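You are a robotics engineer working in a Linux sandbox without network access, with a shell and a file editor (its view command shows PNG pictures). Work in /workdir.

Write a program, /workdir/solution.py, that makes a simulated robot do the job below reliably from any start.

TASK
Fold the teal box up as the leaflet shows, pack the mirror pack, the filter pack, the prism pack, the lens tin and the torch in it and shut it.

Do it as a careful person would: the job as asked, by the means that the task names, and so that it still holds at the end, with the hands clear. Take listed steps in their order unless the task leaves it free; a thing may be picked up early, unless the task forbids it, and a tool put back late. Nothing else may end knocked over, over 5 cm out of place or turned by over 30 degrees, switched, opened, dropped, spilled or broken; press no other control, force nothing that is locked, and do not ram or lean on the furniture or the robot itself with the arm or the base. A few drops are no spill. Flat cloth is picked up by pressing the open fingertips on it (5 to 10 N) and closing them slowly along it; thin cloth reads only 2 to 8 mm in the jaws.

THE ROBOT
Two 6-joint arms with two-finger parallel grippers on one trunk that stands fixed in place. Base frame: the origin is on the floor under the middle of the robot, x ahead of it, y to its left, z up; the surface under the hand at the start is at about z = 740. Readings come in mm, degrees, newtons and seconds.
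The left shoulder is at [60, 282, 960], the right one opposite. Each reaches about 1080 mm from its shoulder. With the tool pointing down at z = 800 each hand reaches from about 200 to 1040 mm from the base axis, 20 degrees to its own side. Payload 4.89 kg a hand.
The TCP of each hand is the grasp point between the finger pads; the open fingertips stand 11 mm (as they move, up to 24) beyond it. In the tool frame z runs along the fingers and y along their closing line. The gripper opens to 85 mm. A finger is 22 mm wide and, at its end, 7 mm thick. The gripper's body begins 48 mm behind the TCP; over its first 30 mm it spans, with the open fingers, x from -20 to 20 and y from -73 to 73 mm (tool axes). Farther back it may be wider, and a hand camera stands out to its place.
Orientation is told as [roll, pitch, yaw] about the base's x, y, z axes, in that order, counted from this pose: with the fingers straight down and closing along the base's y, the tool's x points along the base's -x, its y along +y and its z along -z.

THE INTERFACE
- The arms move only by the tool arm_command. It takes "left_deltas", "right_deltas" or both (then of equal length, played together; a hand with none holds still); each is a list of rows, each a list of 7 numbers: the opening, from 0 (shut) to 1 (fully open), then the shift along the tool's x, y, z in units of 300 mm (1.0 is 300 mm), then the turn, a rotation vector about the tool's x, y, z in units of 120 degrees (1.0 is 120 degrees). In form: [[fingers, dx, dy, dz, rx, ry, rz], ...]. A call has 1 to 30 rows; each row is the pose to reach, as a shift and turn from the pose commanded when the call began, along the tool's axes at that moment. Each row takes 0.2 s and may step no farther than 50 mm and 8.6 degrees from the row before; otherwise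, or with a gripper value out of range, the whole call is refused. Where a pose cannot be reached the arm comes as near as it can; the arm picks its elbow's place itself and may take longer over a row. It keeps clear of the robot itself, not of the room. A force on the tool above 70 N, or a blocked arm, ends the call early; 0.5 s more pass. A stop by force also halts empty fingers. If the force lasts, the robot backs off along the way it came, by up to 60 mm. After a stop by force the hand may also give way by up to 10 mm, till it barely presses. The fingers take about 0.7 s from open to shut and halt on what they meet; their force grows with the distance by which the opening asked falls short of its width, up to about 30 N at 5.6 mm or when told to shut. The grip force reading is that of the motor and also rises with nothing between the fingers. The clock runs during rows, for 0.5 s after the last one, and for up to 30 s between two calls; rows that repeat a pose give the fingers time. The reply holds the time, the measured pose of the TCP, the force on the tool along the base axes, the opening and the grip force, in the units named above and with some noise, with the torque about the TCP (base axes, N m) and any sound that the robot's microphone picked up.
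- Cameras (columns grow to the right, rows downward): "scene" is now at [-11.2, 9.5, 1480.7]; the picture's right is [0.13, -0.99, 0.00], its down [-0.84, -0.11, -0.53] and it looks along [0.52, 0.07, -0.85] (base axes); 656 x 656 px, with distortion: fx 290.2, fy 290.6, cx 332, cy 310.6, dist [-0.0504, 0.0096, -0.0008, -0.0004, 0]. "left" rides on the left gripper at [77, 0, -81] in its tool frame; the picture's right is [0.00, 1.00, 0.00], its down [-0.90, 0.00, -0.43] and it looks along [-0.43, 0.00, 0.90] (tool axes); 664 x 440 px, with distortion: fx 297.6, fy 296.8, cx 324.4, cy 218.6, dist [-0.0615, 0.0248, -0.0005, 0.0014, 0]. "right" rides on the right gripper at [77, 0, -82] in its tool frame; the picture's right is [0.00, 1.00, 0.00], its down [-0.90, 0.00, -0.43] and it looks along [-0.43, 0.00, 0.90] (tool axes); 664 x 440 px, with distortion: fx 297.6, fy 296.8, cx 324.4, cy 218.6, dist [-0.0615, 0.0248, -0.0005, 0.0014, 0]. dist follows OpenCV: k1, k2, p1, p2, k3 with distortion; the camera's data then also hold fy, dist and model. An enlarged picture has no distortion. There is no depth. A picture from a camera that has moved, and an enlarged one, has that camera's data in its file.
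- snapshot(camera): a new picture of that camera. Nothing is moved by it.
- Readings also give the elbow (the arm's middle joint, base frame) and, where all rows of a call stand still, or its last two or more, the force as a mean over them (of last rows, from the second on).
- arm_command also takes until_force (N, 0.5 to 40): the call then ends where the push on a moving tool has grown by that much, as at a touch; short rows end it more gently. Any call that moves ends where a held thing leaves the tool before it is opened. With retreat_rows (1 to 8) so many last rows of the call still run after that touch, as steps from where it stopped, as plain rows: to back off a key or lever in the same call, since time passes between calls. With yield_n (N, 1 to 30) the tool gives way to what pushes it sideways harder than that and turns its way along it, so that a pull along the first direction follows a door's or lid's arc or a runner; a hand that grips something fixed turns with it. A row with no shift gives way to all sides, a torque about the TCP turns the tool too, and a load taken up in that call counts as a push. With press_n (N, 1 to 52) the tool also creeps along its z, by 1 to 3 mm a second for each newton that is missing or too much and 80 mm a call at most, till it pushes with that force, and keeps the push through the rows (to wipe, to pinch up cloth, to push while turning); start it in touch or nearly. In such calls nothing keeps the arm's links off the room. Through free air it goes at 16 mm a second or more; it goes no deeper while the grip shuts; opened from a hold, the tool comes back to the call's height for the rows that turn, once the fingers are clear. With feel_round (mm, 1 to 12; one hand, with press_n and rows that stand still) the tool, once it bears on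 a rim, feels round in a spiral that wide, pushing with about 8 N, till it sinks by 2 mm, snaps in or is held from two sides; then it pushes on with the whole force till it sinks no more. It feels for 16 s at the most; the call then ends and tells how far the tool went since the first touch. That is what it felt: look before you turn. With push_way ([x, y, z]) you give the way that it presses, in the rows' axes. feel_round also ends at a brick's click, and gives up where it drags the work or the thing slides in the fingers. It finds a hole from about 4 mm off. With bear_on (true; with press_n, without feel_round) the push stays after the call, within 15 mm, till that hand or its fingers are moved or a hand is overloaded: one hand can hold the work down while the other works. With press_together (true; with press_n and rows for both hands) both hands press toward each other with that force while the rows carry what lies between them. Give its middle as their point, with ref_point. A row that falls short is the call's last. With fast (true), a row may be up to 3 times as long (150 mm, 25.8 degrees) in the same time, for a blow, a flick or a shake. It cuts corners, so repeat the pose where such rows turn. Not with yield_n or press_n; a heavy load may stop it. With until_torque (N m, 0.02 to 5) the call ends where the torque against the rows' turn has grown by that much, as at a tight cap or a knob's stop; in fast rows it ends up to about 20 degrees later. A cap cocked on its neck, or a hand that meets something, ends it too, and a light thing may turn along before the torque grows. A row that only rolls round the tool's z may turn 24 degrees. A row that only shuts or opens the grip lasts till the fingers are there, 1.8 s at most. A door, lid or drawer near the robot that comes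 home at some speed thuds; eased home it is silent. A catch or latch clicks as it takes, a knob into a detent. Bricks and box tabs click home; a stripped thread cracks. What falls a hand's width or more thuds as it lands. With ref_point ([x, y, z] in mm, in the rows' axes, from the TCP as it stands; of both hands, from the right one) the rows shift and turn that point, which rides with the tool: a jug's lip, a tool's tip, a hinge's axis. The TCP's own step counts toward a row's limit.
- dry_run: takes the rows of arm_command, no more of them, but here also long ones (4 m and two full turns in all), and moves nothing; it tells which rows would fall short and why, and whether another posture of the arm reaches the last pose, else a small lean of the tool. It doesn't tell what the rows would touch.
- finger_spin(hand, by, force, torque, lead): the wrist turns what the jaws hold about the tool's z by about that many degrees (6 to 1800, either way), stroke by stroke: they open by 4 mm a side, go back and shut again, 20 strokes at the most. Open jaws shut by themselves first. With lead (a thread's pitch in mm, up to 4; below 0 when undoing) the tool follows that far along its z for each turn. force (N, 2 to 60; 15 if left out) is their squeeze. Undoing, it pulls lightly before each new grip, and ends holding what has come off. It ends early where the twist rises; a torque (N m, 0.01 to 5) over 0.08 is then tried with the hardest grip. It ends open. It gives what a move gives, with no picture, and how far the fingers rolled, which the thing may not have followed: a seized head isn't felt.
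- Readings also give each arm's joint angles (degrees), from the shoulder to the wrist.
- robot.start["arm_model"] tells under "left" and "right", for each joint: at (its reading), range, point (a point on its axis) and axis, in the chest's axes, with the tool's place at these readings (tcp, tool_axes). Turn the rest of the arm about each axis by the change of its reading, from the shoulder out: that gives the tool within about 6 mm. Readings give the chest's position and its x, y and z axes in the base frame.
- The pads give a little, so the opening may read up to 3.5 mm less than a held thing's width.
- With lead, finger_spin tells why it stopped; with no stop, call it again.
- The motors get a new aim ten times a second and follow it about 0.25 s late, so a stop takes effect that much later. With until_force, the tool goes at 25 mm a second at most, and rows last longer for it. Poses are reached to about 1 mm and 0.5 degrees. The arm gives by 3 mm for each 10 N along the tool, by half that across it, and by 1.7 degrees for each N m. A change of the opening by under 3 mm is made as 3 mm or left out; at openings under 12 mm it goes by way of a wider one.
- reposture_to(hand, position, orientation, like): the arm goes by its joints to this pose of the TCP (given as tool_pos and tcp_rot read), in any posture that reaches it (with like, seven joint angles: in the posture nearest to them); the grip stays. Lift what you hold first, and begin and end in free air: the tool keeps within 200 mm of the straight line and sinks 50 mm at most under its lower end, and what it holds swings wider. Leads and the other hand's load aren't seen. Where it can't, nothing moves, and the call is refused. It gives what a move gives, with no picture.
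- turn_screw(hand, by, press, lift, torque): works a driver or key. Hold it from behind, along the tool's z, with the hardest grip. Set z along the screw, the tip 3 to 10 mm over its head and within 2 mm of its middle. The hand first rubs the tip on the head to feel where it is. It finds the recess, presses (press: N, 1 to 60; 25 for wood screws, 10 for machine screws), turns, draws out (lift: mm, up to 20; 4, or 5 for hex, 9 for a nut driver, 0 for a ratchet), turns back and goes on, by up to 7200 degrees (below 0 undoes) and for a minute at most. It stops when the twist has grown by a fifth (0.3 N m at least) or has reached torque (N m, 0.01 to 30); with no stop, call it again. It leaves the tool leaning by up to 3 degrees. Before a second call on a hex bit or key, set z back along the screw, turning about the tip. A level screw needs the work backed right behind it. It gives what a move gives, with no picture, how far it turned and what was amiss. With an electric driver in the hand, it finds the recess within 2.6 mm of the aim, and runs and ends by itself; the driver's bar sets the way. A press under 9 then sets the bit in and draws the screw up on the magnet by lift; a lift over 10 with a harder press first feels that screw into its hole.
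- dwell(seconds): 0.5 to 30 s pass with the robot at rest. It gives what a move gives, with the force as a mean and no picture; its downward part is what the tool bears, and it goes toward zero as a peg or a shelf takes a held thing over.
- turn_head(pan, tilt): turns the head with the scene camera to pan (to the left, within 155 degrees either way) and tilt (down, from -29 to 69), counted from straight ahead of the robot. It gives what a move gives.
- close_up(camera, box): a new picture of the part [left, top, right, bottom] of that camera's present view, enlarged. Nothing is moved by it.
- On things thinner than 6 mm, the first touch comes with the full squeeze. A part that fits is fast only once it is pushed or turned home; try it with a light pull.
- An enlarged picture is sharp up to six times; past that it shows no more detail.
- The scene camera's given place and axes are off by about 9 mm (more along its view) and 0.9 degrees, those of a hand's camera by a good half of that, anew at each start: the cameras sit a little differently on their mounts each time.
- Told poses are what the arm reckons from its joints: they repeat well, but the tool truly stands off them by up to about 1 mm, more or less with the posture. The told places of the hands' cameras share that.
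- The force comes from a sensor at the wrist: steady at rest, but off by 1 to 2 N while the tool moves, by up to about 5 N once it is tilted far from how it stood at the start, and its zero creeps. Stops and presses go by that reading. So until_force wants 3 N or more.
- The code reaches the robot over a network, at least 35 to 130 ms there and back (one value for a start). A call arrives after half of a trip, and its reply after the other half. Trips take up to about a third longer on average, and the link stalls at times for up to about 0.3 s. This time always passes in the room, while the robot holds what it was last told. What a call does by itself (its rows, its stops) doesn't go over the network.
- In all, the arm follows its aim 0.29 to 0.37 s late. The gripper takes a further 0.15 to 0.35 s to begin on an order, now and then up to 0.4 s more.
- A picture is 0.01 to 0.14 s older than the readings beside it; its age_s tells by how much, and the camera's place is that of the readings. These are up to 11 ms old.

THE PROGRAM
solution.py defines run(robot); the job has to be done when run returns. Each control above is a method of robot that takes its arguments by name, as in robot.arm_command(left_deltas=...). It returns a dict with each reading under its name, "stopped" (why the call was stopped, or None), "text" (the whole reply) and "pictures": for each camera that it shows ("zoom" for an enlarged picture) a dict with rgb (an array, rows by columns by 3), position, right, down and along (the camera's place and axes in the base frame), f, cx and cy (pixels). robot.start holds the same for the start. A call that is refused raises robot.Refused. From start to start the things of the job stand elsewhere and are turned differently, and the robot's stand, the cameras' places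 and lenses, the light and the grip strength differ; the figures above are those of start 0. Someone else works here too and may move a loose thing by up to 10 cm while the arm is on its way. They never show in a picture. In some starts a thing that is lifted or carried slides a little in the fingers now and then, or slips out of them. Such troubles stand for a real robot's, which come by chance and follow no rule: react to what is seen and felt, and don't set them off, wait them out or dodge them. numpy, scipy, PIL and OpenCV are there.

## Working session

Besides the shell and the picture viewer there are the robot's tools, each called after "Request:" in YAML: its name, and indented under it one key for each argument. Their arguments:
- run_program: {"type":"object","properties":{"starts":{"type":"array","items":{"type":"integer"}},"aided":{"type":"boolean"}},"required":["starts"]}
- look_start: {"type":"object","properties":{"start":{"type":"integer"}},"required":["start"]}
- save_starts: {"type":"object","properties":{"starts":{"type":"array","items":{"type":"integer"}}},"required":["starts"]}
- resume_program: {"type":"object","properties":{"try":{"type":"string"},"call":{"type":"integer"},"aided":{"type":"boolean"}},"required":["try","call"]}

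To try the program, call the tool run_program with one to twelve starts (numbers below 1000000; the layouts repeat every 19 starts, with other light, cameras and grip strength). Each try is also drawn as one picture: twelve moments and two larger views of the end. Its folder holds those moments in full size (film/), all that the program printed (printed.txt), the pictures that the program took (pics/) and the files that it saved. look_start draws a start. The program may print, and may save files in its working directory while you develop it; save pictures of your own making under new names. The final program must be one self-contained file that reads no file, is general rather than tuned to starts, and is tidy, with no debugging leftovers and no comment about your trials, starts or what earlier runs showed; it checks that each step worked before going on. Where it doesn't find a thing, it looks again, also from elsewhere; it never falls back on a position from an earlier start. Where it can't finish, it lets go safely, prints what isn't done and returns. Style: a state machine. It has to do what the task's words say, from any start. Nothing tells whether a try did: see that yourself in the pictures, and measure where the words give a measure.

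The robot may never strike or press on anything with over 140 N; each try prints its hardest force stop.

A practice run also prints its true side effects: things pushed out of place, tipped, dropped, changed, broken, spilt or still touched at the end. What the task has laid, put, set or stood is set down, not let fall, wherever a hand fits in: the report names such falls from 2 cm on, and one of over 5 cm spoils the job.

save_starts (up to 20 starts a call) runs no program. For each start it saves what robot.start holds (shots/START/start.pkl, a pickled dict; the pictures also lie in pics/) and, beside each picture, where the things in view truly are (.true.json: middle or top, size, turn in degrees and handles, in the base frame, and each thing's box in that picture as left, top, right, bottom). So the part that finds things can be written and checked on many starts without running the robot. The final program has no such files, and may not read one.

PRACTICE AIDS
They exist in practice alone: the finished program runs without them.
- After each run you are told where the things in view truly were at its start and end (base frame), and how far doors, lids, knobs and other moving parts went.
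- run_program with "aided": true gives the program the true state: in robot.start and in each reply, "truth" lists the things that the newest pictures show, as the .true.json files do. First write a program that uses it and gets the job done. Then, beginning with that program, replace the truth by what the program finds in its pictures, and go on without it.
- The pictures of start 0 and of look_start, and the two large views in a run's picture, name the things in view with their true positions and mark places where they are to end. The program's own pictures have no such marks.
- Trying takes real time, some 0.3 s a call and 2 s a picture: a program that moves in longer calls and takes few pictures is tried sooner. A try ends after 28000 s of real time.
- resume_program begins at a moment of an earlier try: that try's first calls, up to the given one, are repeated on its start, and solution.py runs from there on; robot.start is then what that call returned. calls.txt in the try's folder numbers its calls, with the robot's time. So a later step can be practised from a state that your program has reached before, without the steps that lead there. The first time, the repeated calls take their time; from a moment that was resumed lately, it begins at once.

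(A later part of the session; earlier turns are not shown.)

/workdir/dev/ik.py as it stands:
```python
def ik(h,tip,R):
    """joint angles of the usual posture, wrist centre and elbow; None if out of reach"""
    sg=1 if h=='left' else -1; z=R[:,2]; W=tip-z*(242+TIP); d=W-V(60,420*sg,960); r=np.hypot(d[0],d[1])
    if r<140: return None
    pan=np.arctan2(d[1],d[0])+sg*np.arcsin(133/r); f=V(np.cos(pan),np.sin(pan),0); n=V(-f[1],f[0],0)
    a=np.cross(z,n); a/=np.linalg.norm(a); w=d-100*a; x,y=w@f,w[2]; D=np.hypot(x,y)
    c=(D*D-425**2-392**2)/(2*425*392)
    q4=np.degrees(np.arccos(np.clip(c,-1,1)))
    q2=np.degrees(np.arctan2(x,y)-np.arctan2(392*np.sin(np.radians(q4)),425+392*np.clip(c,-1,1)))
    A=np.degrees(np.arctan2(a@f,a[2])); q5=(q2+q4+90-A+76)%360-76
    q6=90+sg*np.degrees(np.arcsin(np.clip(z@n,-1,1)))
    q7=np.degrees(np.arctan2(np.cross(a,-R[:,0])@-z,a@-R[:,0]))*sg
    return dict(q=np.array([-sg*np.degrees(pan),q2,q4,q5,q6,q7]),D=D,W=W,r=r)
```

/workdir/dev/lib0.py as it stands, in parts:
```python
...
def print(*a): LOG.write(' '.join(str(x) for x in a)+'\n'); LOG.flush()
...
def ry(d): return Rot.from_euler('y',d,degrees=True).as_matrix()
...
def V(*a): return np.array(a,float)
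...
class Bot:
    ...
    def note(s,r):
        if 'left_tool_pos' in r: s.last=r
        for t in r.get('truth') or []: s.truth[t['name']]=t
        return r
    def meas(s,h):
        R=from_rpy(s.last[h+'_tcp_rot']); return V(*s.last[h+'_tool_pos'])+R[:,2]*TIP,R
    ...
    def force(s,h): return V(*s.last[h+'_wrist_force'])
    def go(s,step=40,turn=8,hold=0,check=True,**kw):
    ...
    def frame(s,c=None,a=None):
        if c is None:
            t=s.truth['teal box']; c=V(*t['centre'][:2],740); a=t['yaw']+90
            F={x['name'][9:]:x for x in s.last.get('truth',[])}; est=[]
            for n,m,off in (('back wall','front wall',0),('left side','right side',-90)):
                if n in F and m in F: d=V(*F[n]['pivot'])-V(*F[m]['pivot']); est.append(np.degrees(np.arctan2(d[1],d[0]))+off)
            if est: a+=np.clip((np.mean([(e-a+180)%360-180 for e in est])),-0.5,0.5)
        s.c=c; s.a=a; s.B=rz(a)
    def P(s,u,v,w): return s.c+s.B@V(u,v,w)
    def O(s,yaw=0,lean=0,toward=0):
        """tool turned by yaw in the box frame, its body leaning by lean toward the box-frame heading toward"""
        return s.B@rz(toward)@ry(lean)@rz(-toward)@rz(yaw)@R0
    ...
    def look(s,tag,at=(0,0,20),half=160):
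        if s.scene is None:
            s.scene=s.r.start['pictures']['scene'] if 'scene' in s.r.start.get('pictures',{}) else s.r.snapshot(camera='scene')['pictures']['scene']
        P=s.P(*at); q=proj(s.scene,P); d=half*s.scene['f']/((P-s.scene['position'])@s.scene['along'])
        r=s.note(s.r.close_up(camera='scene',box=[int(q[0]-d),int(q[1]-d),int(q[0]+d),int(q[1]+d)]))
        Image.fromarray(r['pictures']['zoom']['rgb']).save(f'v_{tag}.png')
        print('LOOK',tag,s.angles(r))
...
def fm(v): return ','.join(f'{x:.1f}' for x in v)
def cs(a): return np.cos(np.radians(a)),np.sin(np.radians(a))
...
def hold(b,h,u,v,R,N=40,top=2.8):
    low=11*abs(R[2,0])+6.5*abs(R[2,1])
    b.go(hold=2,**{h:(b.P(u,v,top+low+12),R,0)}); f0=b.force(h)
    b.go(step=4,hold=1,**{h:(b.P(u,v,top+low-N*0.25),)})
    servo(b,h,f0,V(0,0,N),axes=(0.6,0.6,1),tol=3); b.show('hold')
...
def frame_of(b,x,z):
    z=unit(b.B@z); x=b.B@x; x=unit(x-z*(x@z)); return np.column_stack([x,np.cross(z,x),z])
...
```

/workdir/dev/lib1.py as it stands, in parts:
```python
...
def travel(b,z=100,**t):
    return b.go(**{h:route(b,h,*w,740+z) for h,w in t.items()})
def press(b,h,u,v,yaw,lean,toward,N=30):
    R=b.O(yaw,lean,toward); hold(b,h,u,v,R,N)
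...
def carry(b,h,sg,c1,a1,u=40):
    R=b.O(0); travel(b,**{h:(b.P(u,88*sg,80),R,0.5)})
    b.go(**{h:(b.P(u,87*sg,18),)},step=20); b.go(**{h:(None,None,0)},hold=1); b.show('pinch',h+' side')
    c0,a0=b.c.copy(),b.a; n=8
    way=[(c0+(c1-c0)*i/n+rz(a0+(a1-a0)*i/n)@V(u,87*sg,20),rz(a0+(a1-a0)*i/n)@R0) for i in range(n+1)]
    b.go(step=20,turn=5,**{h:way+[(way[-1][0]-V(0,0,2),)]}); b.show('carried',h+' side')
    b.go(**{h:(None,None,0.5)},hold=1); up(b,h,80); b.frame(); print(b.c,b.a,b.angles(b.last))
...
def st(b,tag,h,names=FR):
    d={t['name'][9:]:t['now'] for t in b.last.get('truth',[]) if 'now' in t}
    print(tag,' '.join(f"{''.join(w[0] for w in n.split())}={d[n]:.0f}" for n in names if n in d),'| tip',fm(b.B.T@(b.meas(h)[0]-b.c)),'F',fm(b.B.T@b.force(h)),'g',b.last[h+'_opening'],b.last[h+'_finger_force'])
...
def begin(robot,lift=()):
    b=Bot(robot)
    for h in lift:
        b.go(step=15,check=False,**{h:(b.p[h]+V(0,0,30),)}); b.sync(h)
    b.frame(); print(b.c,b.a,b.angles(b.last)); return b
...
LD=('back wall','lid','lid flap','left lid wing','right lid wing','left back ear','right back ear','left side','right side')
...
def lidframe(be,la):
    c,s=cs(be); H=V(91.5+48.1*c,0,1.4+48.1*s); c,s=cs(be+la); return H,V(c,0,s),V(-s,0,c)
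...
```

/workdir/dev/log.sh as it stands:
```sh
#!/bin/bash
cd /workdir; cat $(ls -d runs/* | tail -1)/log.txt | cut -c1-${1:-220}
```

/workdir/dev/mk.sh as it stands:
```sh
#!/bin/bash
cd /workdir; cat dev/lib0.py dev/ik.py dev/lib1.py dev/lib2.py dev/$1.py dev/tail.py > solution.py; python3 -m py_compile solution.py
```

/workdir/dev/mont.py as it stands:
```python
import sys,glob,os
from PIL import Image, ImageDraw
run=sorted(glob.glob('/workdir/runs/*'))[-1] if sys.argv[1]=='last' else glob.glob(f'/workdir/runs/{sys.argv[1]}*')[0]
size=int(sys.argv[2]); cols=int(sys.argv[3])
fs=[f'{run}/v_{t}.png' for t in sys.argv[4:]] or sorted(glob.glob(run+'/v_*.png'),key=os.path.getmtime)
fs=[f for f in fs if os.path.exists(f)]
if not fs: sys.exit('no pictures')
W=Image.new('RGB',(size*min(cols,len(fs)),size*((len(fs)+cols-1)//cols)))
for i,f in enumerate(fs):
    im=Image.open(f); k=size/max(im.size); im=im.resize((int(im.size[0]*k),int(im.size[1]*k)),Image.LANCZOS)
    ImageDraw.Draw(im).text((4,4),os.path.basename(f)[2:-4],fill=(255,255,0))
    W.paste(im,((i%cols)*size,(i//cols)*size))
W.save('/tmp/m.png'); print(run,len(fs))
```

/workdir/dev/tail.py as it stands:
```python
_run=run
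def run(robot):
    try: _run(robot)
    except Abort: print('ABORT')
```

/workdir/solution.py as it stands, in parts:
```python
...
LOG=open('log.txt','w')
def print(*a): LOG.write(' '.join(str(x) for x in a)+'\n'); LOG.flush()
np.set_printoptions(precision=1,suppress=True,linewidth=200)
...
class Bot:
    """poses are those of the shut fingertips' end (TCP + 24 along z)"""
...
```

Request:
resume_program:
  try: "024_start0"
  call: 156
  aided: true

```text
start 0: the program ran to its end; ended at 514 s after 35 calls; force stops 0; side effects: none; picture: runs/026_start0/film.png
truly, at the start (base frame, mm): teal box middle [476.0, 216.0, 741.0], turned -80.0 degrees; mirror pack middle [486.0, -93.0, 753.0], turned -90.0 degrees; teal box inside top [478.0, 216.0, 743.0], turned -80.0 degrees; filter pack middle [486.0, -183.0, 752.0], turned -90.0 degrees; prism pack middle [401.0, -93.0, 755.0], turned -90.0 degrees; lens tin middle [401.0, -183.0, 753.0], turned -90.0 degrees; torch middle [316.0, -137.0, 753.0], turned -90.0 degrees; blue cloth middle [611.0, -359.0, 766.0], its own corners [[733.0, -355.0, 745.0], [625.0, -395.0, 745.0], [490.0, -385.0, 764.0], [623.0, -365.0, 792.0]], 20% lying open; cream goods tray middle [401.0, -138.0, 746.0], turned -90.0 degrees; grey tray middle [635.0, -385.0, 752.0], turned 180.0 degrees; teal box lid middle [699.0, 254.0, 741.0], turned to 0.0 degrees (shut 90.0, open 0.0); teal box left lid wing middle [686.0, 353.0, 741.0], turned to 0.0 degrees (shut 90.0, open 0.0); teal box back wall middle [590.0, 235.0, 741.0], turned to -0.0 degrees (shut 90.0, open 0.0); teal box left back ear middle [571.0, 344.0, 741.0], turned to 0.0 degrees (shut 90.0, open 0.0); teal box right lid wing middle [719.0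, 155.0, 741.0], turned to 0.0 degrees (shut 90.0, open 0.0); teal box lid flap middle [804.0, 271.0, 741.0], turned to 0.0 degrees (shut 90.0, open 0.0)
truly, at the end (base frame, mm): teal box middle [383.0, 286.0, 742.0], turned -89.0 degrees; mirror pack middle [486.0, -93.0, 753.0], turned -90.0 degrees; teal box inside top [385.0, 286.0, 743.0], turned -89.0 degrees; filter pack middle [486.0, -183.0, 752.0], turned -90.0 degrees; prism pack middle [401.0, -93.0, 755.0], turned -90.0 degrees; lens tin middle [401.0, -183.0, 753.0], turned -90.0 degrees; torch middle [316.0, -137.0, 753.0], turned -90.0 degrees; teal box right side middle [385.0, 200.0, 766.0], turned to 89.1 degrees (shut 90.0, open 0.0); teal box wall top middle [295.0, 285.0, 790.0], turned to 88.9 degrees (shut 90.0, open 0.0); teal box right front ear middle [296.0, 227.0, 766.0], turned to 89.6 degrees (shut 90.0, open 0.0); teal box right back ear middle [474.0, 228.0, 766.0], turned to 87.0 degrees (shut 90.0, open 0.0); teal box inner wall middle [299.0, 285.0, 766.0], turned to 90.3 degrees (shut 90.0, open 0.0); teal box front wall middle [291.0, 285.0, 766.0], turned to 89.4 degrees (shut 90.0, open 0.0); teal box left side middle [382.0, 373.0, 766.0], turned to 89.7 degrees (shut 90.0, open 0.0); teal box left back ear middle [473.0, 347.0, 766.0], turned to 85.0 degrees (shut 90.0, open 0.0); teal box back wall middle [499.0, 288.0, 742.0], turned to -0.1 degrees (shut 90.0, open 0.0)
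truly, parts that move: teal box lid turns from 90 (shut) to 0 (open) degrees: 0 at the start, 0 to 0.2 on the way, 0.1 at the end; teal box left lid wing turns from 90 (shut) to 0 (open) degrees: 0 at the start, 0 to 83 on the way, 82.9 at the end; teal box back wall turns from 90 (shut) to 0 (open) degrees: -0 at the start, -0.2 to -0 on the way, -0.1 at the end; teal box left back ear turns from 90 (shut) to 0 (open) degrees: 0 at the start, 0 to 85.1 on the way, 85 at the end; teal box right lid wing turns from 90 (shut) to 0 (open) degrees: 0 at the start, 0 to 135.4 on the way, 80.3 at the end; teal box lid flap turns from 90 (shut) to 0 (open) degrees: 0 at the start, 0 to 148.1 on the way, 88.2 at the end; teal box right back ear turns from 90 (shut) to 0 (open) degrees: 87.1 at the start, 87 to 87.1 on the way, 87 at the end; teal box right side turns from 90 (shut) to 0 (open) degrees: 89.2 at the start, 89.1 to 89.2 on the way, 89.1 at the end
```

```bash
cd /workdir; dev/log.sh; python3 dev/mont.py last 656 1; tail -2 $(ls -d runs/* | tail -1)/calls.txt
```

```text
[384. 287. 740.] 0.5 back wall -0, left back ear 85, left lid wing 83, left side 90, lid 0, lid flap 0, right back ear 87, right lid wing 0, right side 89 | box [384.0, 287.0, 742.0] -89.0 tilt 0
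hold t=432.1  | l 379.7,-0.6,100.8 F 0.2,0.6,-0.1 g85.2 | r 174.6,-25.2,5.4 F -1.9,-2.5,32.9
push t=438.1 lid flap=1.0 | l 367.1,-0.3,-11.6 F 8.3,-1.1,0.5 g84.8 | r 174.6,-25.1,5.4 F -2.3,-2.4,33.1
A up t=439.8 lid flap=8.8 | l 366.5,0.7,-9.8 F 6.7,1.9,-1.2 g85.2 | r 174.6,-25.1,5.4 F -2.5,-2.3,33.1
B in t=442.3 lid flap=9.7 | l 366.6,-0.5,-8.8 F 6.5,-2.4,-1.0 g85.2 | r 174.5,-25.0,5.4 F -2.3,-2.3,33.1
both t=444.7 lid flap=9.2 | l 363.6,-0.6,-11.5 F 8.7,-0.7,-1.1 g85.2 | r 174.5,-25.0,5.4 F -2.7,-2.4,33.3
over t=451.1 lid flap=147.7 | l 296.6,-0.2,7.2 F 2.0,1.3,3.1 g85.2 | r 174.4,-24.9,5.4 F -2.6,-2.3,32.8
back wall -0, left back ear 85, left lid wing 83, left side 90, lid 0, lid flap 148, right back ear 87, right lid wing 0, right side 89, wall top 89 | box [384.0, 287.0, 742.0] -89.0 tilt 0
   free back wall -0, left back ear 85, left lid wing 83, left side 90, lid 0, lid flap 88, right back ear 87, right lid wing 0, right side 89, wall top 89 | box [384.0, 287.0, 742.0] -89.0 tilt 0
hold t=475.9  | l 226.6,24.8,5.9 F -2.3,-2.1,34.7 | r 247.6,-149.8,101.0 F 0.4,0.1,-1.1 g85.2
push t=480.8 right lid wing=0.1 | l 226.7,24.8,5.9 F -2.1,-1.5,34.7 | r 248.4,-135.3,-12.2 F -0.5,-9.7,0.7 g85.2
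A up t=482.5 right lid wing=6.5 | l 226.7,24.9,5.9 F -2.5,-1.8,34.6 | r 248.6,-134.8,-10.2 F 2.5,-6.2,-2.8 g85.2
B in t=485.1 right lid wing=6.5 | l 226.7,25.1,5.9 F -2.3,-1.2,34.5 | r 247.6,-135.4,-9.9 F -1.9,-9.9,-1.8 g85.2
both t=487.4 right lid wing=6.1 | l 226.8,25.2,5.9 F -2.1,-0.9,34.3 | r 247.4,-131.9,-13.2 F -0.9,-10.2,-2.8 g85.2
over t=493.4 right lid wing=135.0 | l 227.0,25.9,5.6 F -2.0,1.6,34.2 | r 247.5,-70.3,10.9 F -1.3,-4.0,1.9 g85.2
back wall -0, left back ear 85, left lid wing 83, left side 90, lid 0, lid flap 88, right back ear 87, right lid wing 135, right side 89, wall top 89 | box [384.0, 287.0, 742.0] -89.0 tilt 0
   free back wall -0, left back ear 85, left lid wing 83, left side 90, lid 0, lid flap 88, right back ear 87, right lid wing 80, right side 89, wall top 89 | box [384.0, 287.0, 742.0] -89.0 tilt 0
LOOK creased back wall -0, front wall 89, left back ear 85, left lid wing 83, left side 90, right back ear 87, right front ear 90, right side 89, wall top 89 | box [383.0, 286.0, 742.0] -89.0 tilt 0
calls 31
/workdir/runs/026_start0 1
190 513.5 s snapshot
191 513.6 s close_up
```

View /tmp/m.png

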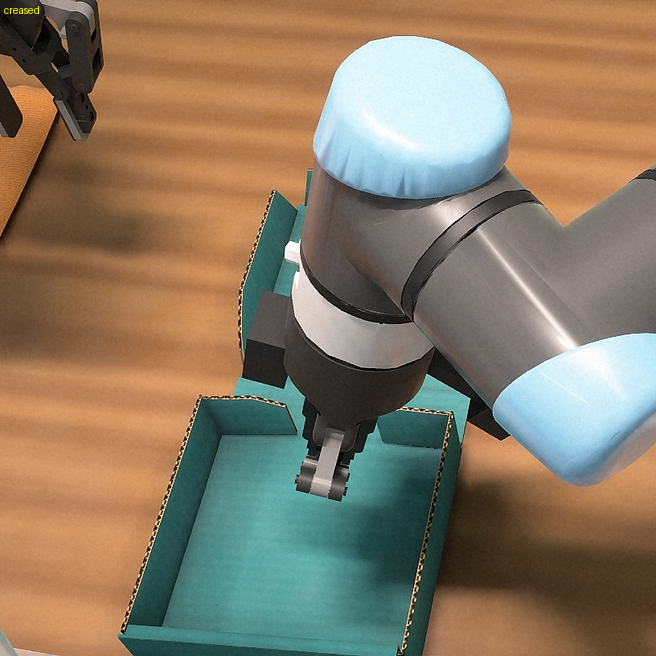

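```bash
cd /workdir; cat > dev/e11.py <<'E'
def wgrip(b,be,g=0,back=0,lean0=55,u=235,th=85):
    Q=ry(-be); c,s=cs(th); d=V(0,c,s); c,s=cs(lean0); a=d*c+V(s,0,0)
    p=V(91.5,0,1.4)+Q@(V(u-91.5,82,0)+d*20+a*back)
    return (b.P(*p),frame_of(b,Q@V(1,0,0),-Q@a),g)
def run(robot):
    b=begin(robot)
    for be in (0,45,90): print(ik('left',*wgrip(b,be)[:2]))
    press(b,'right',-10,-35,90,25,-90)
    travel(b,left=wgrip(b,0,0.3,70)); b.go(step=20,left=wgrip(b,0,0.3)); b.go(hold=1,left=(None,None,0)); st(b,'pinch','left',LD)
    for A in ((5,10,15,20),(30,40,50),(60,70,80),(85,90)):
        b.go(hold=1,left=[wgrip(b,a) for a in A]); st(b,f'be{A[-1]}','left',LD)
    b.note(robot.dwell(seconds=10)); b.look('up',(80,0,100),230)
    b.go(left=[wgrip(b,a) for a in (80,70,60,52)]); b.go(hold=1,left=(None,None,0.3)); b.go(left=wgrip(b,52,0.3,70)); st(b,'free','left',LD)
    travel(b,z=120,right=(b.P(-20,-250,150),b.O(90),0),left=(b.P(100,200,250),b.O(0),0.5)); b.frame(); b.look('rest',(80,0,60),230)
    carry(b,'left',1,V(480,290,740),0,u=20)
    b.look('moved',(80,0,60),230)
E
dev/mk.sh e11
```

```text
(no output)
```

Request:
resume_program:
  try: "026_start0"
  call: 191
  aided: true

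```text
start 0: the program ran to its end; ended at 574 s after 29 calls; force stops 0; side effects: none; picture: runs/027_start0/film.png
truly, at the start (base frame, mm): teal box middle [476.0, 216.0, 741.0], turned -80.0 degrees; mirror pack middle [486.0, -93.0, 753.0], turned -90.0 degrees; teal box inside top [478.0, 216.0, 743.0], turned -80.0 degrees; filter pack middle [486.0, -183.0, 752.0], turned -90.0 degrees; prism pack middle [401.0, -93.0, 755.0], turned -90.0 degrees; lens tin middle [401.0, -183.0, 753.0], turned -90.0 degrees; torch middle [316.0, -137.0, 753.0], turned -90.0 degrees; blue cloth middle [611.0, -359.0, 766.0], its own corners [[733.0, -355.0, 745.0], [625.0, -395.0, 745.0], [490.0, -385.0, 764.0], [623.0, -365.0, 792.0]], 20% lying open; cream goods tray middle [401.0, -138.0, 746.0], turned -90.0 degrees; grey tray middle [635.0, -385.0, 752.0], turned 180.0 degrees; teal box lid middle [699.0, 254.0, 741.0], turned to 0.0 degrees (shut 90.0, open 0.0); teal box left lid wing middle [686.0, 353.0, 741.0], turned to 0.0 degrees (shut 90.0, open 0.0); teal box back wall middle [590.0, 235.0, 741.0], turned to -0.0 degrees (shut 90.0, open 0.0); teal box left back ear middle [571.0, 344.0, 741.0], turned to 0.0 degrees (shut 90.0, open 0.0); teal box right lid wing middle [719.0, 155.0, 741.0], turned to 0.0 degrees (shut 90.0, open 0.0); teal box lid flap middle [804.0, 271.0, 741.0], turned to 0.0 degrees (shut 90.0, open 0.0)
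truly, at the end (base frame, mm): teal box middle [479.0, 291.0, 741.0], turned -90.0 degrees; mirror pack middle [486.0, -93.0, 753.0], turned -90.0 degrees; teal box inside top [481.0, 291.0, 743.0], turned -90.0 degrees; filter pack middle [486.0, -183.0, 752.0], turned -90.0 degrees; prism pack middle [401.0, -93.0, 755.0], turned -90.0 degrees; lens tin middle [401.0, -183.0, 753.0], turned -90.0 degrees; torch middle [316.0, -137.0, 753.0], turned -90.0 degrees; teal box left side middle [480.0, 377.0, 766.0], turned to 89.8 degrees (shut 90.0, open 0.0); teal box left back ear middle [570.0, 350.0, 766.0], turned to 85.6 degrees (shut 90.0, open 0.0); teal box wall top middle [391.0, 291.0, 790.0], turned to 88.8 degrees (shut 90.0, open 0.0); teal box back wall middle [590.0, 291.0, 756.0], turned to 38.0 degrees (shut 90.0, open 0.0); teal box front wall middle [388.0, 291.0, 766.0], turned to 89.4 degrees (shut 90.0, open 0.0); teal box left lid wing middle [669.0, 375.0, 840.0], turned to 82.9 degrees (shut 90.0, open 0.0); teal box right back ear middle [569.0, 231.0, 766.0], turned to 87.4 degrees (shut 90.0, open 0.0); teal box right side middle [479.0, 204.0, 766.0], turned to 89.1 degrees (shut 90.0, open 0.0); teal box lid middle [678.0, 290.0, 824.0], turned to -0.6 degrees (shut 90.0, open 0.0)
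truly, parts that move: teal box lid turns from 90 (shut) to 0 (open) degrees: 0 at the start, -0.6 to 2.7 on the way, -0.6 at the end; teal box left lid wing turns from 90 (shut) to 0 (open) degrees: 0 at the start, 0 to 85.4 on the way, 82.9 at the end; teal box back wall turns from 90 (shut) to 0 (open) degrees: -0 at the start, -0.2 to 89.2 on the way, 38 at the end; teal box left back ear turns from 90 (shut) to 0 (open) degrees: 0 at the start, 0 to 89.5 on the way, 85.6 at the end; teal box right lid wing turns from 90 (shut) to 0 (open) degrees: 0 at the start, 0 to 135.4 on the way, 80.3 at the end; teal box lid flap turns from 90 (shut) to 0 (open) degrees: 0 at the start, 0 to 148.1 on the way, 88.1 at the end; teal box right back ear turns from 90 (shut) to 0 (open) degrees: 87.1 at the start, 87 to 89.5 on the way, 87.4 at the end; teal box right side turns from 90 (shut) to 0 (open) degrees: 89.2 at the start, 89.1 to 89.2 on the way, 89.1 at the end
```

```bash
cd /workdir; dev/log.sh; python3 dev/mont.py last 480 3; tail -2 $(ls -d runs/* | tail -1)/calls.txt
```

```text
[383. 286. 740.] 0.9663299010090753 back wall -0, front wall 89, left back ear 85, left lid wing 83, left side 90, right back ear 87, right front ear 90, right lid wing 80, right side 89, wall top 89 | box [383.0, 286.0,
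{'q': array([ -7.7,  58.4,  60.2,  63.5,  92.7, 172. ]), 'D': np.float64(706.9299804115986), 'W': array([834.2, 390.7, 913.3]), 'r': np.float64(774.7490348259347)}
{'q': array([-10.6,  16. , 110.3, 115.8,  88.9, 166.4]), 'D': np.float64(467.71202976911195), 'W': array([ 606.8,  386.8, 1118.5]), 'r': np.float64(547.818968135739)}
{'q': array([-24. , -14.2, 159.4, 176.9,  74.4, 156.4]), 'D': np.float64(149.72361573452895), 'W': array([ 301. ,  381.7, 1102.8]), 'r': np.float64(243.98969016905394)}
hold t=520.9  | l 226.9,198.2,150.5 F -0.0,-0.5,0.3 g43.2 | r -9.5,-34.9,6.8 F -0.5,-2.1,27.7
pinch bw=0 l=-0 lf=88 llw=85 rbe=87 ls=90 rs=89 | tip 234.7,84.8,20.7 F -1.9,2.3,1.3 g 2.9 25.1
be20 bw=18 l=3 lf=88 llw=85 rbe=87 ls=90 rs=89 | tip 219.7,84.1,68.0 F -0.6,4.2,-2.7 g 3.2 24.9
be50 bw=49 l=2 lf=88 llw=85 rbe=87 ls=90 rs=89 | tip 168.3,84.4,123.2 F 2.2,1.5,-1.8 g 3.2 24.6
be80 bw=79 l=1 lf=88 llw=85 rbe=89 ls=90 rs=89 | tip 97.4,84.5,145.0 F 3.3,-0.7,-3.3 g 3.2 24.4
be90 bw=89 l=2 lf=88 llw=85 rbe=90 ls=90 rs=89 | tip 72.3,84.7,144.0 F 3.7,-1.4,-3.5 g 3.2 25.3
LOOK up back wall 89, front wall 89, left back ear 90, left lid wing 85, left side 90, lid 1, lid flap 88, right back ear 90, right front ear 90, right side 89, wall top 89 | box [383.0, 287.0, 741.0] -89.0 tilt 0
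free bw=38 l=-0 lf=88 llw=83 lbe=86 rbe=88 ls=90 rs=89 | tip 167.5,87.9,196.0 F -0.4,0.1,0.2 g 26.0 0.1
LOOK rest left back ear 86, left lid wing 83, left side 90, lid -0, lid flap 88, right back ear 88, right front ear 90, right lid wing 80, right side 89, wall top 89 | box [383.0, 286.0, 741.0] -89.0 tilt 0
pinch t=567.3 left side=89.7 | l 20.4,88.7,17.6 F 0.0,0.0,1.1 g2.9 | r -18.4,-250.1,149.3 F 0.2,0.1,-0.3
carried t=570.0 left side=89.8 | l 118.2,90.5,17.6 F -1.2,-0.9,2.4 g2.9 | r -18.4,-250.2,149.4 F 0.4,-0.4,-0.3
[479. 291. 740.] -0.1655928942076912 back wall 38, front wall 89, left back ear 86, left lid wing 83, left side 90, lid -1, right back ear 87, right front ear 90, right lid wing 80, right side 89, wall top 89 | box [479.
LOOK moved back wall 38, front wall 89, left back ear 86, left lid wing 83, left side 90, lid -1, right back ear 87, right lid wing 80, right side 89, wall top 89 | box [479.0, 291.0, 741.0] -90.0 tilt 0
/workdir/runs/027_start0 3
219 573.6 s arm_command
220 573.7 s close_up
```

View /tmp/m.png

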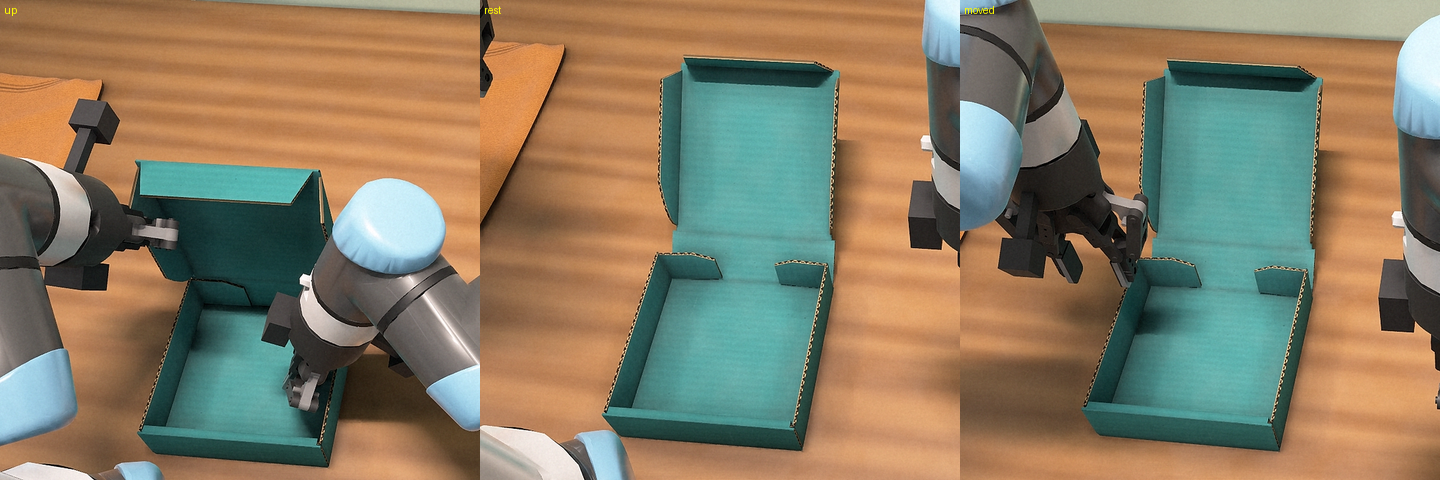

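```bash
cd /workdir; cat > dev/lib2.py <<'E'
def lidpush(b,be,la,s,ea,v=0,gap=0):
    """shut fingertips behind the lid, s from its hinge; ea = elevation of the tool's axis"""
    H,l,m=lidframe(be,la); c,n=cs(be+la-ea)
    off=max(6.5*c,13*c-6.5*n) if n>=0 else 13*c-(173-s)*n
    c,n=cs(ea)
    return (b.P(*(H+l*s-m*(1.4+off+gap)+V(0,v,0))),frame_of(b,V(0,1,0),-V(c,0,n)),0)
def st2(b,tag,names=LD):
    d={t['name'][9:]:t['now'] for t in b.last.get('truth',[]) if 'now' in t}
    print(tag,' '.join(f"{''.join(w[0] for w in n.split())}={d[n]:.0f}" for n in names if n in d),*[f"| {h[0]} {fm(b.B.T@(b.meas(h)[0]-b.c))} F {fm(b.B.T@b.force(h))}" for h in ('left','right')])
E
cat > dev/e12.py <<'E'
def run(robot):
    b=begin(robot)
    travel(b,z=230,left=lidpush(b,38,0,148,55,gap=20),right=(b.P(-94,0,90),b.O(90,20,180),0))
    hold(b,'right',-94,0,b.O(90,20,180),15,top=50.5)
    b.go(step=15,hold=1,left=[lidpush(b,e,0,148,55) for e in (38,45,55,65,75,85,90)]); st2(b,'up')
    b.go(step=15,hold=1,left=[lidpush(b,90,l,s,ea) for l,s,ea in ((3,120,55),(8,95,55),(15,75,57),(25,75,60))]); st2(b,'l25')
    for l in (35,42,48,54,60,66,72,76,80,84,88,90):
        r=b.go(step=15,hold=1,left=lidpush(b,90,l,75,min(75,60+(l-25)/3))); st2(b,f'l{l}')
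        if l in (48,60,76,90): b.look(f'l{l}',(0,0,50),150)
        if np.linalg.norm(b.force('left'))>20: break
    b.look('last',(0,0,50),150)
E
dev/mk.sh e12
```

```text
(no output)
```

Request:
resume_program:
  try: "027_start0"
  call: 220
  aided: true

```text
start 0: the program ran to its end; ended at 578 s after 1 calls; force stops 0; side effects: none; picture: runs/028_start0/film.png
truly, at the start (base frame, mm): teal box middle [476.0, 216.0, 741.0], turned -80.0 degrees; mirror pack middle [486.0, -93.0, 753.0], turned -90.0 degrees; teal box inside top [478.0, 216.0, 743.0], turned -80.0 degrees; filter pack middle [486.0, -183.0, 752.0], turned -90.0 degrees; prism pack middle [401.0, -93.0, 755.0], turned -90.0 degrees; lens tin middle [401.0, -183.0, 753.0], turned -90.0 degrees; torch middle [316.0, -137.0, 753.0], turned -90.0 degrees; blue cloth middle [611.0, -359.0, 766.0], its own corners [[733.0, -355.0, 745.0], [625.0, -395.0, 745.0], [490.0, -385.0, 764.0], [623.0, -365.0, 792.0]], 20% lying open; cream goods tray middle [401.0, -138.0, 746.0], turned -90.0 degrees; grey tray middle [635.0, -385.0, 752.0], turned 180.0 degrees; teal box lid middle [699.0, 254.0, 741.0], turned to 0.0 degrees (shut 90.0, open 0.0); teal box left lid wing middle [686.0, 353.0, 741.0], turned to 0.0 degrees (shut 90.0, open 0.0); teal box back wall middle [590.0, 235.0, 741.0], turned to -0.0 degrees (shut 90.0, open 0.0); teal box left back ear middle [571.0, 344.0, 741.0], turned to 0.0 degrees (shut 90.0, open 0.0); teal box right lid wing middle [719.0, 155.0, 741.0], turned to 0.0 degrees (shut 90.0, open 0.0); teal box lid flap middle [804.0, 271.0, 741.0], turned to 0.0 degrees (shut 90.0, open 0.0)
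truly, at the end (base frame, mm): teal box middle [479.0, 291.0, 741.0], turned -90.0 degrees; mirror pack middle [486.0, -93.0, 753.0], turned -90.0 degrees; teal box inside top [481.0, 291.0, 743.0], turned -90.0 degrees; filter pack middle [486.0, -183.0, 752.0], turned -90.0 degrees; prism pack middle [401.0, -93.0, 755.0], turned -90.0 degrees; lens tin middle [401.0, -183.0, 753.0], turned -90.0 degrees; torch middle [316.0, -137.0, 753.0], turned -90.0 degrees; teal box lid flap middle [735.0, 290.0, 892.0], turned to 88.1 degrees (shut 90.0, open 0.0); teal box left lid wing middle [669.0, 375.0, 840.0], turned to 82.9 degrees (shut 90.0, open 0.0); teal box lid middle [678.0, 290.0, 824.0], turned to -0.6 degrees (shut 90.0, open 0.0); teal box right lid wing middle [669.0, 205.0, 840.0], turned to 80.3 degrees (shut 90.0, open 0.0); teal box wall top middle [391.0, 291.0, 790.0], turned to 88.8 degrees (shut 90.0, open 0.0); teal box right front ear middle [391.0, 233.0, 766.0], turned to 89.6 degrees (shut 90.0, open 0.0); teal box left back ear middle [570.0, 350.0, 766.0], turned to 85.6 degrees (shut 90.0, open 0.0); teal box front wall middle [388.0, 291.0, 766.0], turned to 89.4 degrees (shut 90.0, open 0.0); teal box back wall middle [590.0, 291.0, 756.0], turned to 38.0 degrees (shut 90.0, open 0.0)
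truly, parts that move: teal box lid turns from 90 (shut) to 0 (open) degrees: 0 at the start, -0.6 to 2.7 on the way, -0.6 at the end; teal box left lid wing turns from 90 (shut) to 0 (open) degrees: 0 at the start, 0 to 85.4 on the way, 82.9 at the end; teal box back wall turns from 90 (shut) to 0 (open) degrees: -0 at the start, -0.1 to 38.2 on the way, 38 at the end; teal box left back ear turns from 90 (shut) to 0 (open) degrees: 0 at the start, 0 to 85.6 on the way, 85.6 at the end; teal box right lid wing turns from 90 (shut) to 0 (open) degrees: 0 at the start, 0 to 80.3 on the way, 80.3 at the end; teal box lid flap turns from 90 (shut) to 0 (open) degrees: 0 at the start, 0 to 88.2 on the way, 88.1 at the end; teal box right side turns from 90 (shut) to 0 (open) degrees: 89.1 at the start, 89.1 to 89.1 on the way, 89.1 at the end; teal box wall top turns from 90 (shut) to 0 (open) degrees: 88.9 at the start, 88.8 to 88.9 on the way, 88.8 at the end
```

```bash
cd /workdir; dev/log.sh; python3 dev/mont.py last 480 3; tail -2 $(ls -d runs/* | tail -1)/calls.txt
```

```text
[479. 291. 740.] -0.1655928942076912 back wall 38, front wall 89, inner wall 90, left back ear 86, left lid wing 83, left side 90, right back ear 87, right side 89, wall top 89 | box [479.0, 291.0, 741.0] -90.0 tilt 0
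  SHORT left 127.2 left hand out of reach, approached as far as the arm can: row 13 (row 13: the arm would meet the other arm; short by 13.0 mm and 4.0 degrees) / right hand out of reach, approached as far as the arm can
ABORT
220 573.7 s close_up
221 577.9 s arm_commandno pictures
```

```bash
cd /workdir; python3 - <<'E'
s=open('dev/e12.py').read()
s=s.replace("travel(b,z=230,left=lidpush(b,38,0,148,55,gap=20),right=(b.P(-94,0,90),b.O(90,20,180),0))","travel(b,z=230,left=lidpush(b,38,0,148,55,gap=20)); travel(b,right=(b.P(-94,0,90),b.O(90,20,180),0))")
open('dev/e12.py','w').write(s)
E
dev/mk.sh e12
```

```text
(no output)
```

Request:
resume_program:
  try: "027_start0"
  call: 220
  aided: true

```text
start 0: the program ran to its end; ended at 582 s after 3 calls; force stops 0; side effects: none; picture: runs/029_start0/film.png
truly, at the start (base frame, mm): teal box middle [476.0, 216.0, 741.0], turned -80.0 degrees; mirror pack middle [486.0, -93.0, 753.0], turned -90.0 degrees; teal box inside top [478.0, 216.0, 743.0], turned -80.0 degrees; filter pack middle [486.0, -183.0, 752.0], turned -90.0 degrees; prism pack middle [401.0, -93.0, 755.0], turned -90.0 degrees; lens tin middle [401.0, -183.0, 753.0], turned -90.0 degrees; torch middle [316.0, -137.0, 753.0], turned -90.0 degrees; blue cloth middle [611.0, -359.0, 766.0], its own corners [[733.0, -355.0, 745.0], [625.0, -395.0, 745.0], [490.0, -385.0, 764.0], [623.0, -365.0, 792.0]], 20% lying open; cream goods tray middle [401.0, -138.0, 746.0], turned -90.0 degrees; grey tray middle [635.0, -385.0, 752.0], turned 180.0 degrees; teal box lid middle [699.0, 254.0, 741.0], turned to 0.0 degrees (shut 90.0, open 0.0); teal box left lid wing middle [686.0, 353.0, 741.0], turned to 0.0 degrees (shut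 90.0, open 0.0); teal box back wall middle [590.0, 235.0, 741.0], turned to -0.0 degrees (shut 90.0, open 0.0); teal box left back ear middle [571.0, 344.0, 741.0], turned to 0.0 degrees (shut 90.0, open 0.0); teal box right lid wing middle [719.0, 155.0, 741.0], turned to 0.0 degrees (shut 90.0, open 0.0); teal box lid flap middle [804.0, 271.0, 741.0], turned to 0.0 degrees (shut 90.0, open 0.0)
truly, at the end (base frame, mm): teal box middle [473.0, 291.0, 741.0], turned -90.0 degrees; mirror pack middle [486.0, -93.0, 753.0], turned -90.0 degrees; teal box inside top [475.0, 291.0, 743.0], turned -90.0 degrees; filter pack middle [486.0, -183.0, 752.0], turned -90.0 degrees; prism pack middle [401.0, -93.0, 755.0], turned -90.0 degrees; lens tin middle [401.0, -183.0, 753.0], turned -90.0 degrees; torch middle [316.0, -137.0, 753.0], turned -90.0 degrees; teal box lid flap middle [734.0, 290.0, 887.0], turned to 88.1 degrees (shut 90.0, open 0.0); teal box lid middle [674.0, 290.0, 820.0], turned to -1.0 degrees (shut 90.0, open 0.0); teal box left lid wing middle [666.0, 375.0, 837.0], turned to 82.9 degrees (shut 90.0, open 0.0); teal box right lid wing middle [666.0, 205.0, 837.0], turned to 80.3 degrees (shut 90.0, open 0.0); teal box right front ear middle [385.0, 233.0, 766.0], turned to 89.6 degrees (shut 90.0, open 0.0); teal box wall top middle [385.0, 291.0, 790.0], turned to 88.8 degrees (shut 90.0, open 0.0); teal box right side middle [473.0, 204.0, 766.0], turned to 89.1 degrees (shut 90.0, open 0.0); teal box front wall middle [381.0, 291.0, 766.0], turned to 89.4 degrees (shut 90.0, open 0.0); teal box inner wall middle [389.0, 291.0, 766.0], turned to 90.3 degrees (shut 90.0, open 0.0)
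truly, parts that move: teal box lid turns from 90 (shut) to 0 (open) degrees: 0 at the start, -1 to 0 on the way, -1 at the end; teal box left lid wing turns from 90 (shut) to 0 (open) degrees: 0 at the start, 0 to 82.9 on the way, 82.9 at the end; teal box back wall turns from 90 (shut) to 0 (open) degrees: -0 at the start, -0 to 38 on the way, 36.4 at the end; teal box left back ear turns from 90 (shut) to 0 (open) degrees: 0 at the start, 0 to 85.6 on the way, 85.5 at the end; teal box right lid wing turns from 90 (shut) to 0 (open) degrees: 0 at the start, 0 to 80.3 on the way, 80.3 at the end; teal box lid flap turns from 90 (shut) to 0 (open) degrees: 0 at the start, 0 to 88.1 on the way, 88.1 at the end; teal box left side turns from 90 (shut) to 0 (open) degrees: 89.8 at the start, 89.8 to 89.8 on the way, 89.8 at the end; teal box left front ear turns from 90 (shut) to 0 (open) degrees: 89.6 at the start, 89.6 to 89.6 on the way, 89.6 at the end
```

```bash
cd /workdir; dev/log.sh 330; python3 dev/mont.py last 480 3; tail -2 $(ls -d runs/* | tail -1)/calls.txt
```

```text
[479. 291. 740.] 0.0 back wall 38, front wall 89, inner wall 90, left back ear 86, left front ear 90, left lid wing 83, left side 90, right back ear 87, wall top 89 | box [479.0, 291.0, 741.0] -90.0 tilt 0
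  SHORT right 133.5 right hand out of reach, approached as far as the arm can: row 6 (row 6: the arm would meet the other arm; short by 34.0 mm and 3.0 degrees) [52.9, 28.4, 0.0, 95.3, 129.7, 97.6, -38.0]
ABORT
222 579.6 s arm_command
223 581.5 s arm_commandno pictures
```

```bash
cd /workdir; python3 - <<'E'
s=open('dev/e12.py').read()
s=s.replace("    travel(b,z=230,left=lidpush(b,38,0,148,55,gap=20)); travel","    carry(b,'left',1,V(520,290,740),100,u=20)\n    travel(b,z=230,left=lidpush(b,38,0,148,55,gap=35)); b.frame(); travel")
open('dev/e12.py','w').write(s)
E
dev/mk.sh e12; python3 - <<'E'
import os; os.chdir('/tmp')
exec(open('/workdir/solution.py').read().replace("def print","def _print"))
b=Bot.__new__(Bot); b.frame(V(520,290,740),100)
for a in ((38,0,148,55),(90,0,148,55),(90,25,75,60),(90,90,75,75)): print(ik('left',*lidpush(b,*a)[:2]))
print(ik('right',b.P(-94,0,50),b.O(90,20,180)))
E
```

```text
{'q': array([-51.5,  11.3, 122.4, 108.9,  64.6, -47.2]), 'D': np.float64(394.37701032116416), 'W': array([ 448.5,  695.4, 1063.4]), 'r': np.float64(476.2092279080085)}
{'q': array([-33.8,  -2.8, 123.8, 105.2,  58.3, -28.3]), 'D': np.float64(386.15859601582133), 'W': array([ 476.2,  538.6, 1155.4]), 'r': np.float64(432.7303243256349)}
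{'q': array([-26.6,   4.6, 130.5, 125.7,  61.4, -19. ]), 'D': np.float64(343.54004392714194), 'W': array([ 485.7,  484.5, 1090. ]), 'r': np.float64(430.564178192052)}
{'q': array([-11.4,  14.6, 131.2, 145.5,  75. ,  -1.4]), 'D': np.float64(338.6429843949367), 'W': array([ 505.2,  374. , 1046.2]), 'r': np.float64(447.54504212817375)}
{'q': array([  36.4,   44.7,   82.7,  136.6,   72.2, -152.2]), 'D': np.float64(613.9236390037839), 'W': array([ 552.1,  107.8, 1040. ]), 'r': np.float64(721.6582237934151)}
```

```bash
cd /workdir; sed -i 's/b.O(90,20,180)/b.O(-90,20,180)/g' dev/e12.py; dev/mk.sh e12
```

```text
(no output)
```

Request:
resume_program:
  try: "027_start0"
  call: 220
  aided: true

```text
start 0: the program ran to its end; ended at 617 s after 24 calls; force stops 0; side effects: kit box front is still touched; kit box roll is still touched; kit box lid is still touched; picture: runs/030_start0/film.png
truly, at the start (base frame, mm): teal box middle [476.0, 216.0, 741.0], turned -80.0 degrees; mirror pack middle [486.0, -93.0, 753.0], turned -90.0 degrees; teal box inside top [478.0, 216.0, 743.0], turned -80.0 degrees; filter pack middle [486.0, -183.0, 752.0], turned -90.0 degrees; prism pack middle [401.0, -93.0, 755.0], turned -90.0 degrees; lens tin middle [401.0, -183.0, 753.0], turned -90.0 degrees; torch middle [316.0, -137.0, 753.0], turned -90.0 degrees; blue cloth middle [611.0, -359.0, 766.0], its own corners [[733.0, -355.0, 745.0], [625.0, -395.0, 745.0], [490.0, -385.0, 764.0], [623.0, -365.0, 792.0]], 20% lying open; cream goods tray middle [401.0, -138.0, 746.0], turned -90.0 degrees; grey tray middle [635.0, -385.0, 752.0], turned 180.0 degrees; teal box lid middle [699.0, 254.0, 741.0], turned to 0.0 degrees (shut 90.0, open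 0.0); teal box left lid wing middle [686.0, 353.0, 741.0], turned to 0.0 degrees (shut 90.0, open 0.0); teal box back wall middle [590.0, 235.0, 741.0], turned to -0.0 degrees (shut 90.0, open 0.0); teal box left back ear middle [571.0, 344.0, 741.0], turned to 0.0 degrees (shut 90.0, open 0.0); teal box right lid wing middle [719.0, 155.0, 741.0], turned to 0.0 degrees (shut 90.0, open 0.0); teal box lid flap middle [804.0, 271.0, 741.0], turned to 0.0 degrees (shut 90.0, open 0.0)
truly, at the end (base frame, mm): teal box middle [521.0, 288.0, 741.0], turned 9.0 degrees; mirror pack middle [486.0, -93.0, 753.0], turned -90.0 degrees; teal box inside top [521.0, 289.0, 743.0], turned 9.0 degrees; filter pack middle [486.0, -183.0, 752.0], turned -90.0 degrees; prism pack middle [401.0, -93.0, 755.0], turned -90.0 degrees; lens tin middle [401.0, -183.0, 753.0], turned -90.0 degrees; torch middle [316.0, -137.0, 753.0], turned -90.0 degrees; teal box lid middle [516.0, 319.0, 853.0], turned to 41.3 degrees (shut 90.0, open 0.0); teal box wall top middle [535.0, 201.0, 790.0], turned to 88.8 degrees (shut 90.0, open 0.0); teal box front wall middle [536.0, 198.0, 766.0], turned to 90.5 degrees (shut 90.0, open 0.0); teal box inner wall middle [535.0, 205.0, 766.0], turned to 90.4 degrees (shut 90.0, open 0.0); teal box left front ear middle [478.0, 191.0, 766.0], turned to 90.1 degrees (shut 90.0, open 0.0); teal box left lid wing middle [434.0, 290.0, 843.0], turned to 79.9 degrees (shut 90.0, open 0.0); teal box right lid wing middle [603.0, 318.0, 843.0], turned to 79.1 degrees (shut 90.0, open 0.0); teal box lid flap middle [527.0, 247.0, 904.0], turned to 88.1 degrees (shut 90.0, open 0.0); teal box back wall middle [506.0, 378.0, 766.0], turned to 91.1 degrees (shut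 90.0, open 0.0)
truly, parts that move: teal box lid turns from 90 (shut) to 0 (open) degrees: 0 at the start, -0.7 to 41.5 on the way, 41.3 at the end; teal box left lid wing turns from 90 (shut) to 0 (open) degrees: 0 at the start, 0 to 82.9 on the way, 79.9 at the end; teal box back wall turns from 90 (shut) to 0 (open) degrees: -0 at the start, -0 to 91.1 on the way, 91.1 at the end; teal box left back ear turns from 90 (shut) to 0 (open) degrees: 0 at the start, 0 to 85.6 on the way, 85.6 at the end; teal box right lid wing turns from 90 (shut) to 0 (open) degrees: 0 at the start, 0 to 80.2 on the way, 79.1 at the end; teal box lid flap turns from 90 (shut) to 0 (open) degrees: 0 at the start, 0 to 88.1 on the way, 88.1 at the end; teal box left side turns from 90 (shut) to 0 (open) degrees: 89.8 at the start, 89.8 to 89.8 on the way, 89.8 at the end; teal box left front ear turns from 90 (shut) to 0 (open) degrees: 89.6 at the start, 89.6 to 90.1 on the way, 90.1 at the end
```

```bash
cd /workdir; dev/log.sh 330; python3 dev/mont.py last 480 3; tail -2 $(ls -d runs/* | tail -1)/calls.txt
```

```text
[479. 291. 740.] 0.0 back wall 38, front wall 89, inner wall 90, left back ear 86, left front ear 90, left lid wing 83, left side 90, right back ear 87, wall top 89 | box [479.0, 291.0, 741.0] -90.0 tilt 0
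pinch t=578.6 left side=89.8 | l 20.5,87.0,18.3 F -0.2,0.4,1.0 g2.9 | r -111.4,-255.2,149.2 F 0.2,-0.1,-0.3
carried t=585.2 left side=89.8 | l -48.1,3.6,18.8 F 0.0,-0.1,0.5 g2.9 | r -111.4,-255.2,149.2 F 0.1,-0.2,-0.6
[519. 289. 740.] 99.77174735202087 back wall 38, front wall 89, inner wall 90, left back ear 86, left front ear 90, left lid wing 83, left side 90, right back ear 87, wall top 89 | box [519.0, 289.0, 741.0] 10.0 tilt 0
hold t=604.9  | l 280.5,-1.1,78.8 F -0.6,-0.8,-1.4 | r -94.0,-0.3,48.0 F -1.9,0.3,13.1
up l=6 lf=88 llw=83 rlw=80 ls=90 | l 99.6,-0.6,197.9 F 0.2,-1.0,-1.2 | r -94.2,-0.2,47.9 F -1.7,0.5,13.4
l25 bw=90 l=23 lf=88 llw=83 rlw=80 | l 64.7,-0.4,120.8 F 2.0,-1.5,-1.1 | r -94.8,-0.2,47.3 F -3.0,0.0,11.8
l35 bw=90 l=34 lf=88 llw=83 rlw=80 | l 52.3,-0.3,114.2 F 2.1,-1.4,-0.5 | r -94.9,-0.2,47.2 F -3.0,0.0,11.7
l42 bw=90 l=41 lf=88 llw=83 rlw=80 | l 44.4,-0.1,108.8 F 1.3,-1.1,0.1 | r -94.7,-0.2,47.2 F -2.7,0.2,12.0
l48 bw=91 l=42 lf=88 llw=82 rlw=80 | l 41.8,-0.8,106.9 F 11.5,1.0,8.1 | r -95.1,-0.3,47.2 F -4.6,0.6,12.1
LOOK l48 back wall 91, front wall 90, inner wall 90, left front ear 90, left lid wing 81, lid 42, lid flap 88, right lid wing 80, wall top 89 | box [520.0, 289.0, 741.0] 10.0 tilt 0
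l54 bw=91 l=41 lf=88 llw=80 rlw=79 | l 39.7,-1.6,106.6 F 21.2,2.6,23.2 | r -96.5,-0.7,47.1 F -8.1,-0.1,12.4
LOOK last back wall 91, front wall 90, inner wall 90, left front ear 90, left lid wing 80, lid 41, lid flap 88, right lid wing 79, wall top 89 | box [521.0, 288.0, 741.0] 9.0 tilt 0
/workdir/runs/030_start0 2
243 616.9 s arm_command
244 617.0 s close_up
```

```bash
cd /workdir; python3 dev/mont.py last 656 1 last
```

```text
/workdir/runs/030_start0 1
```

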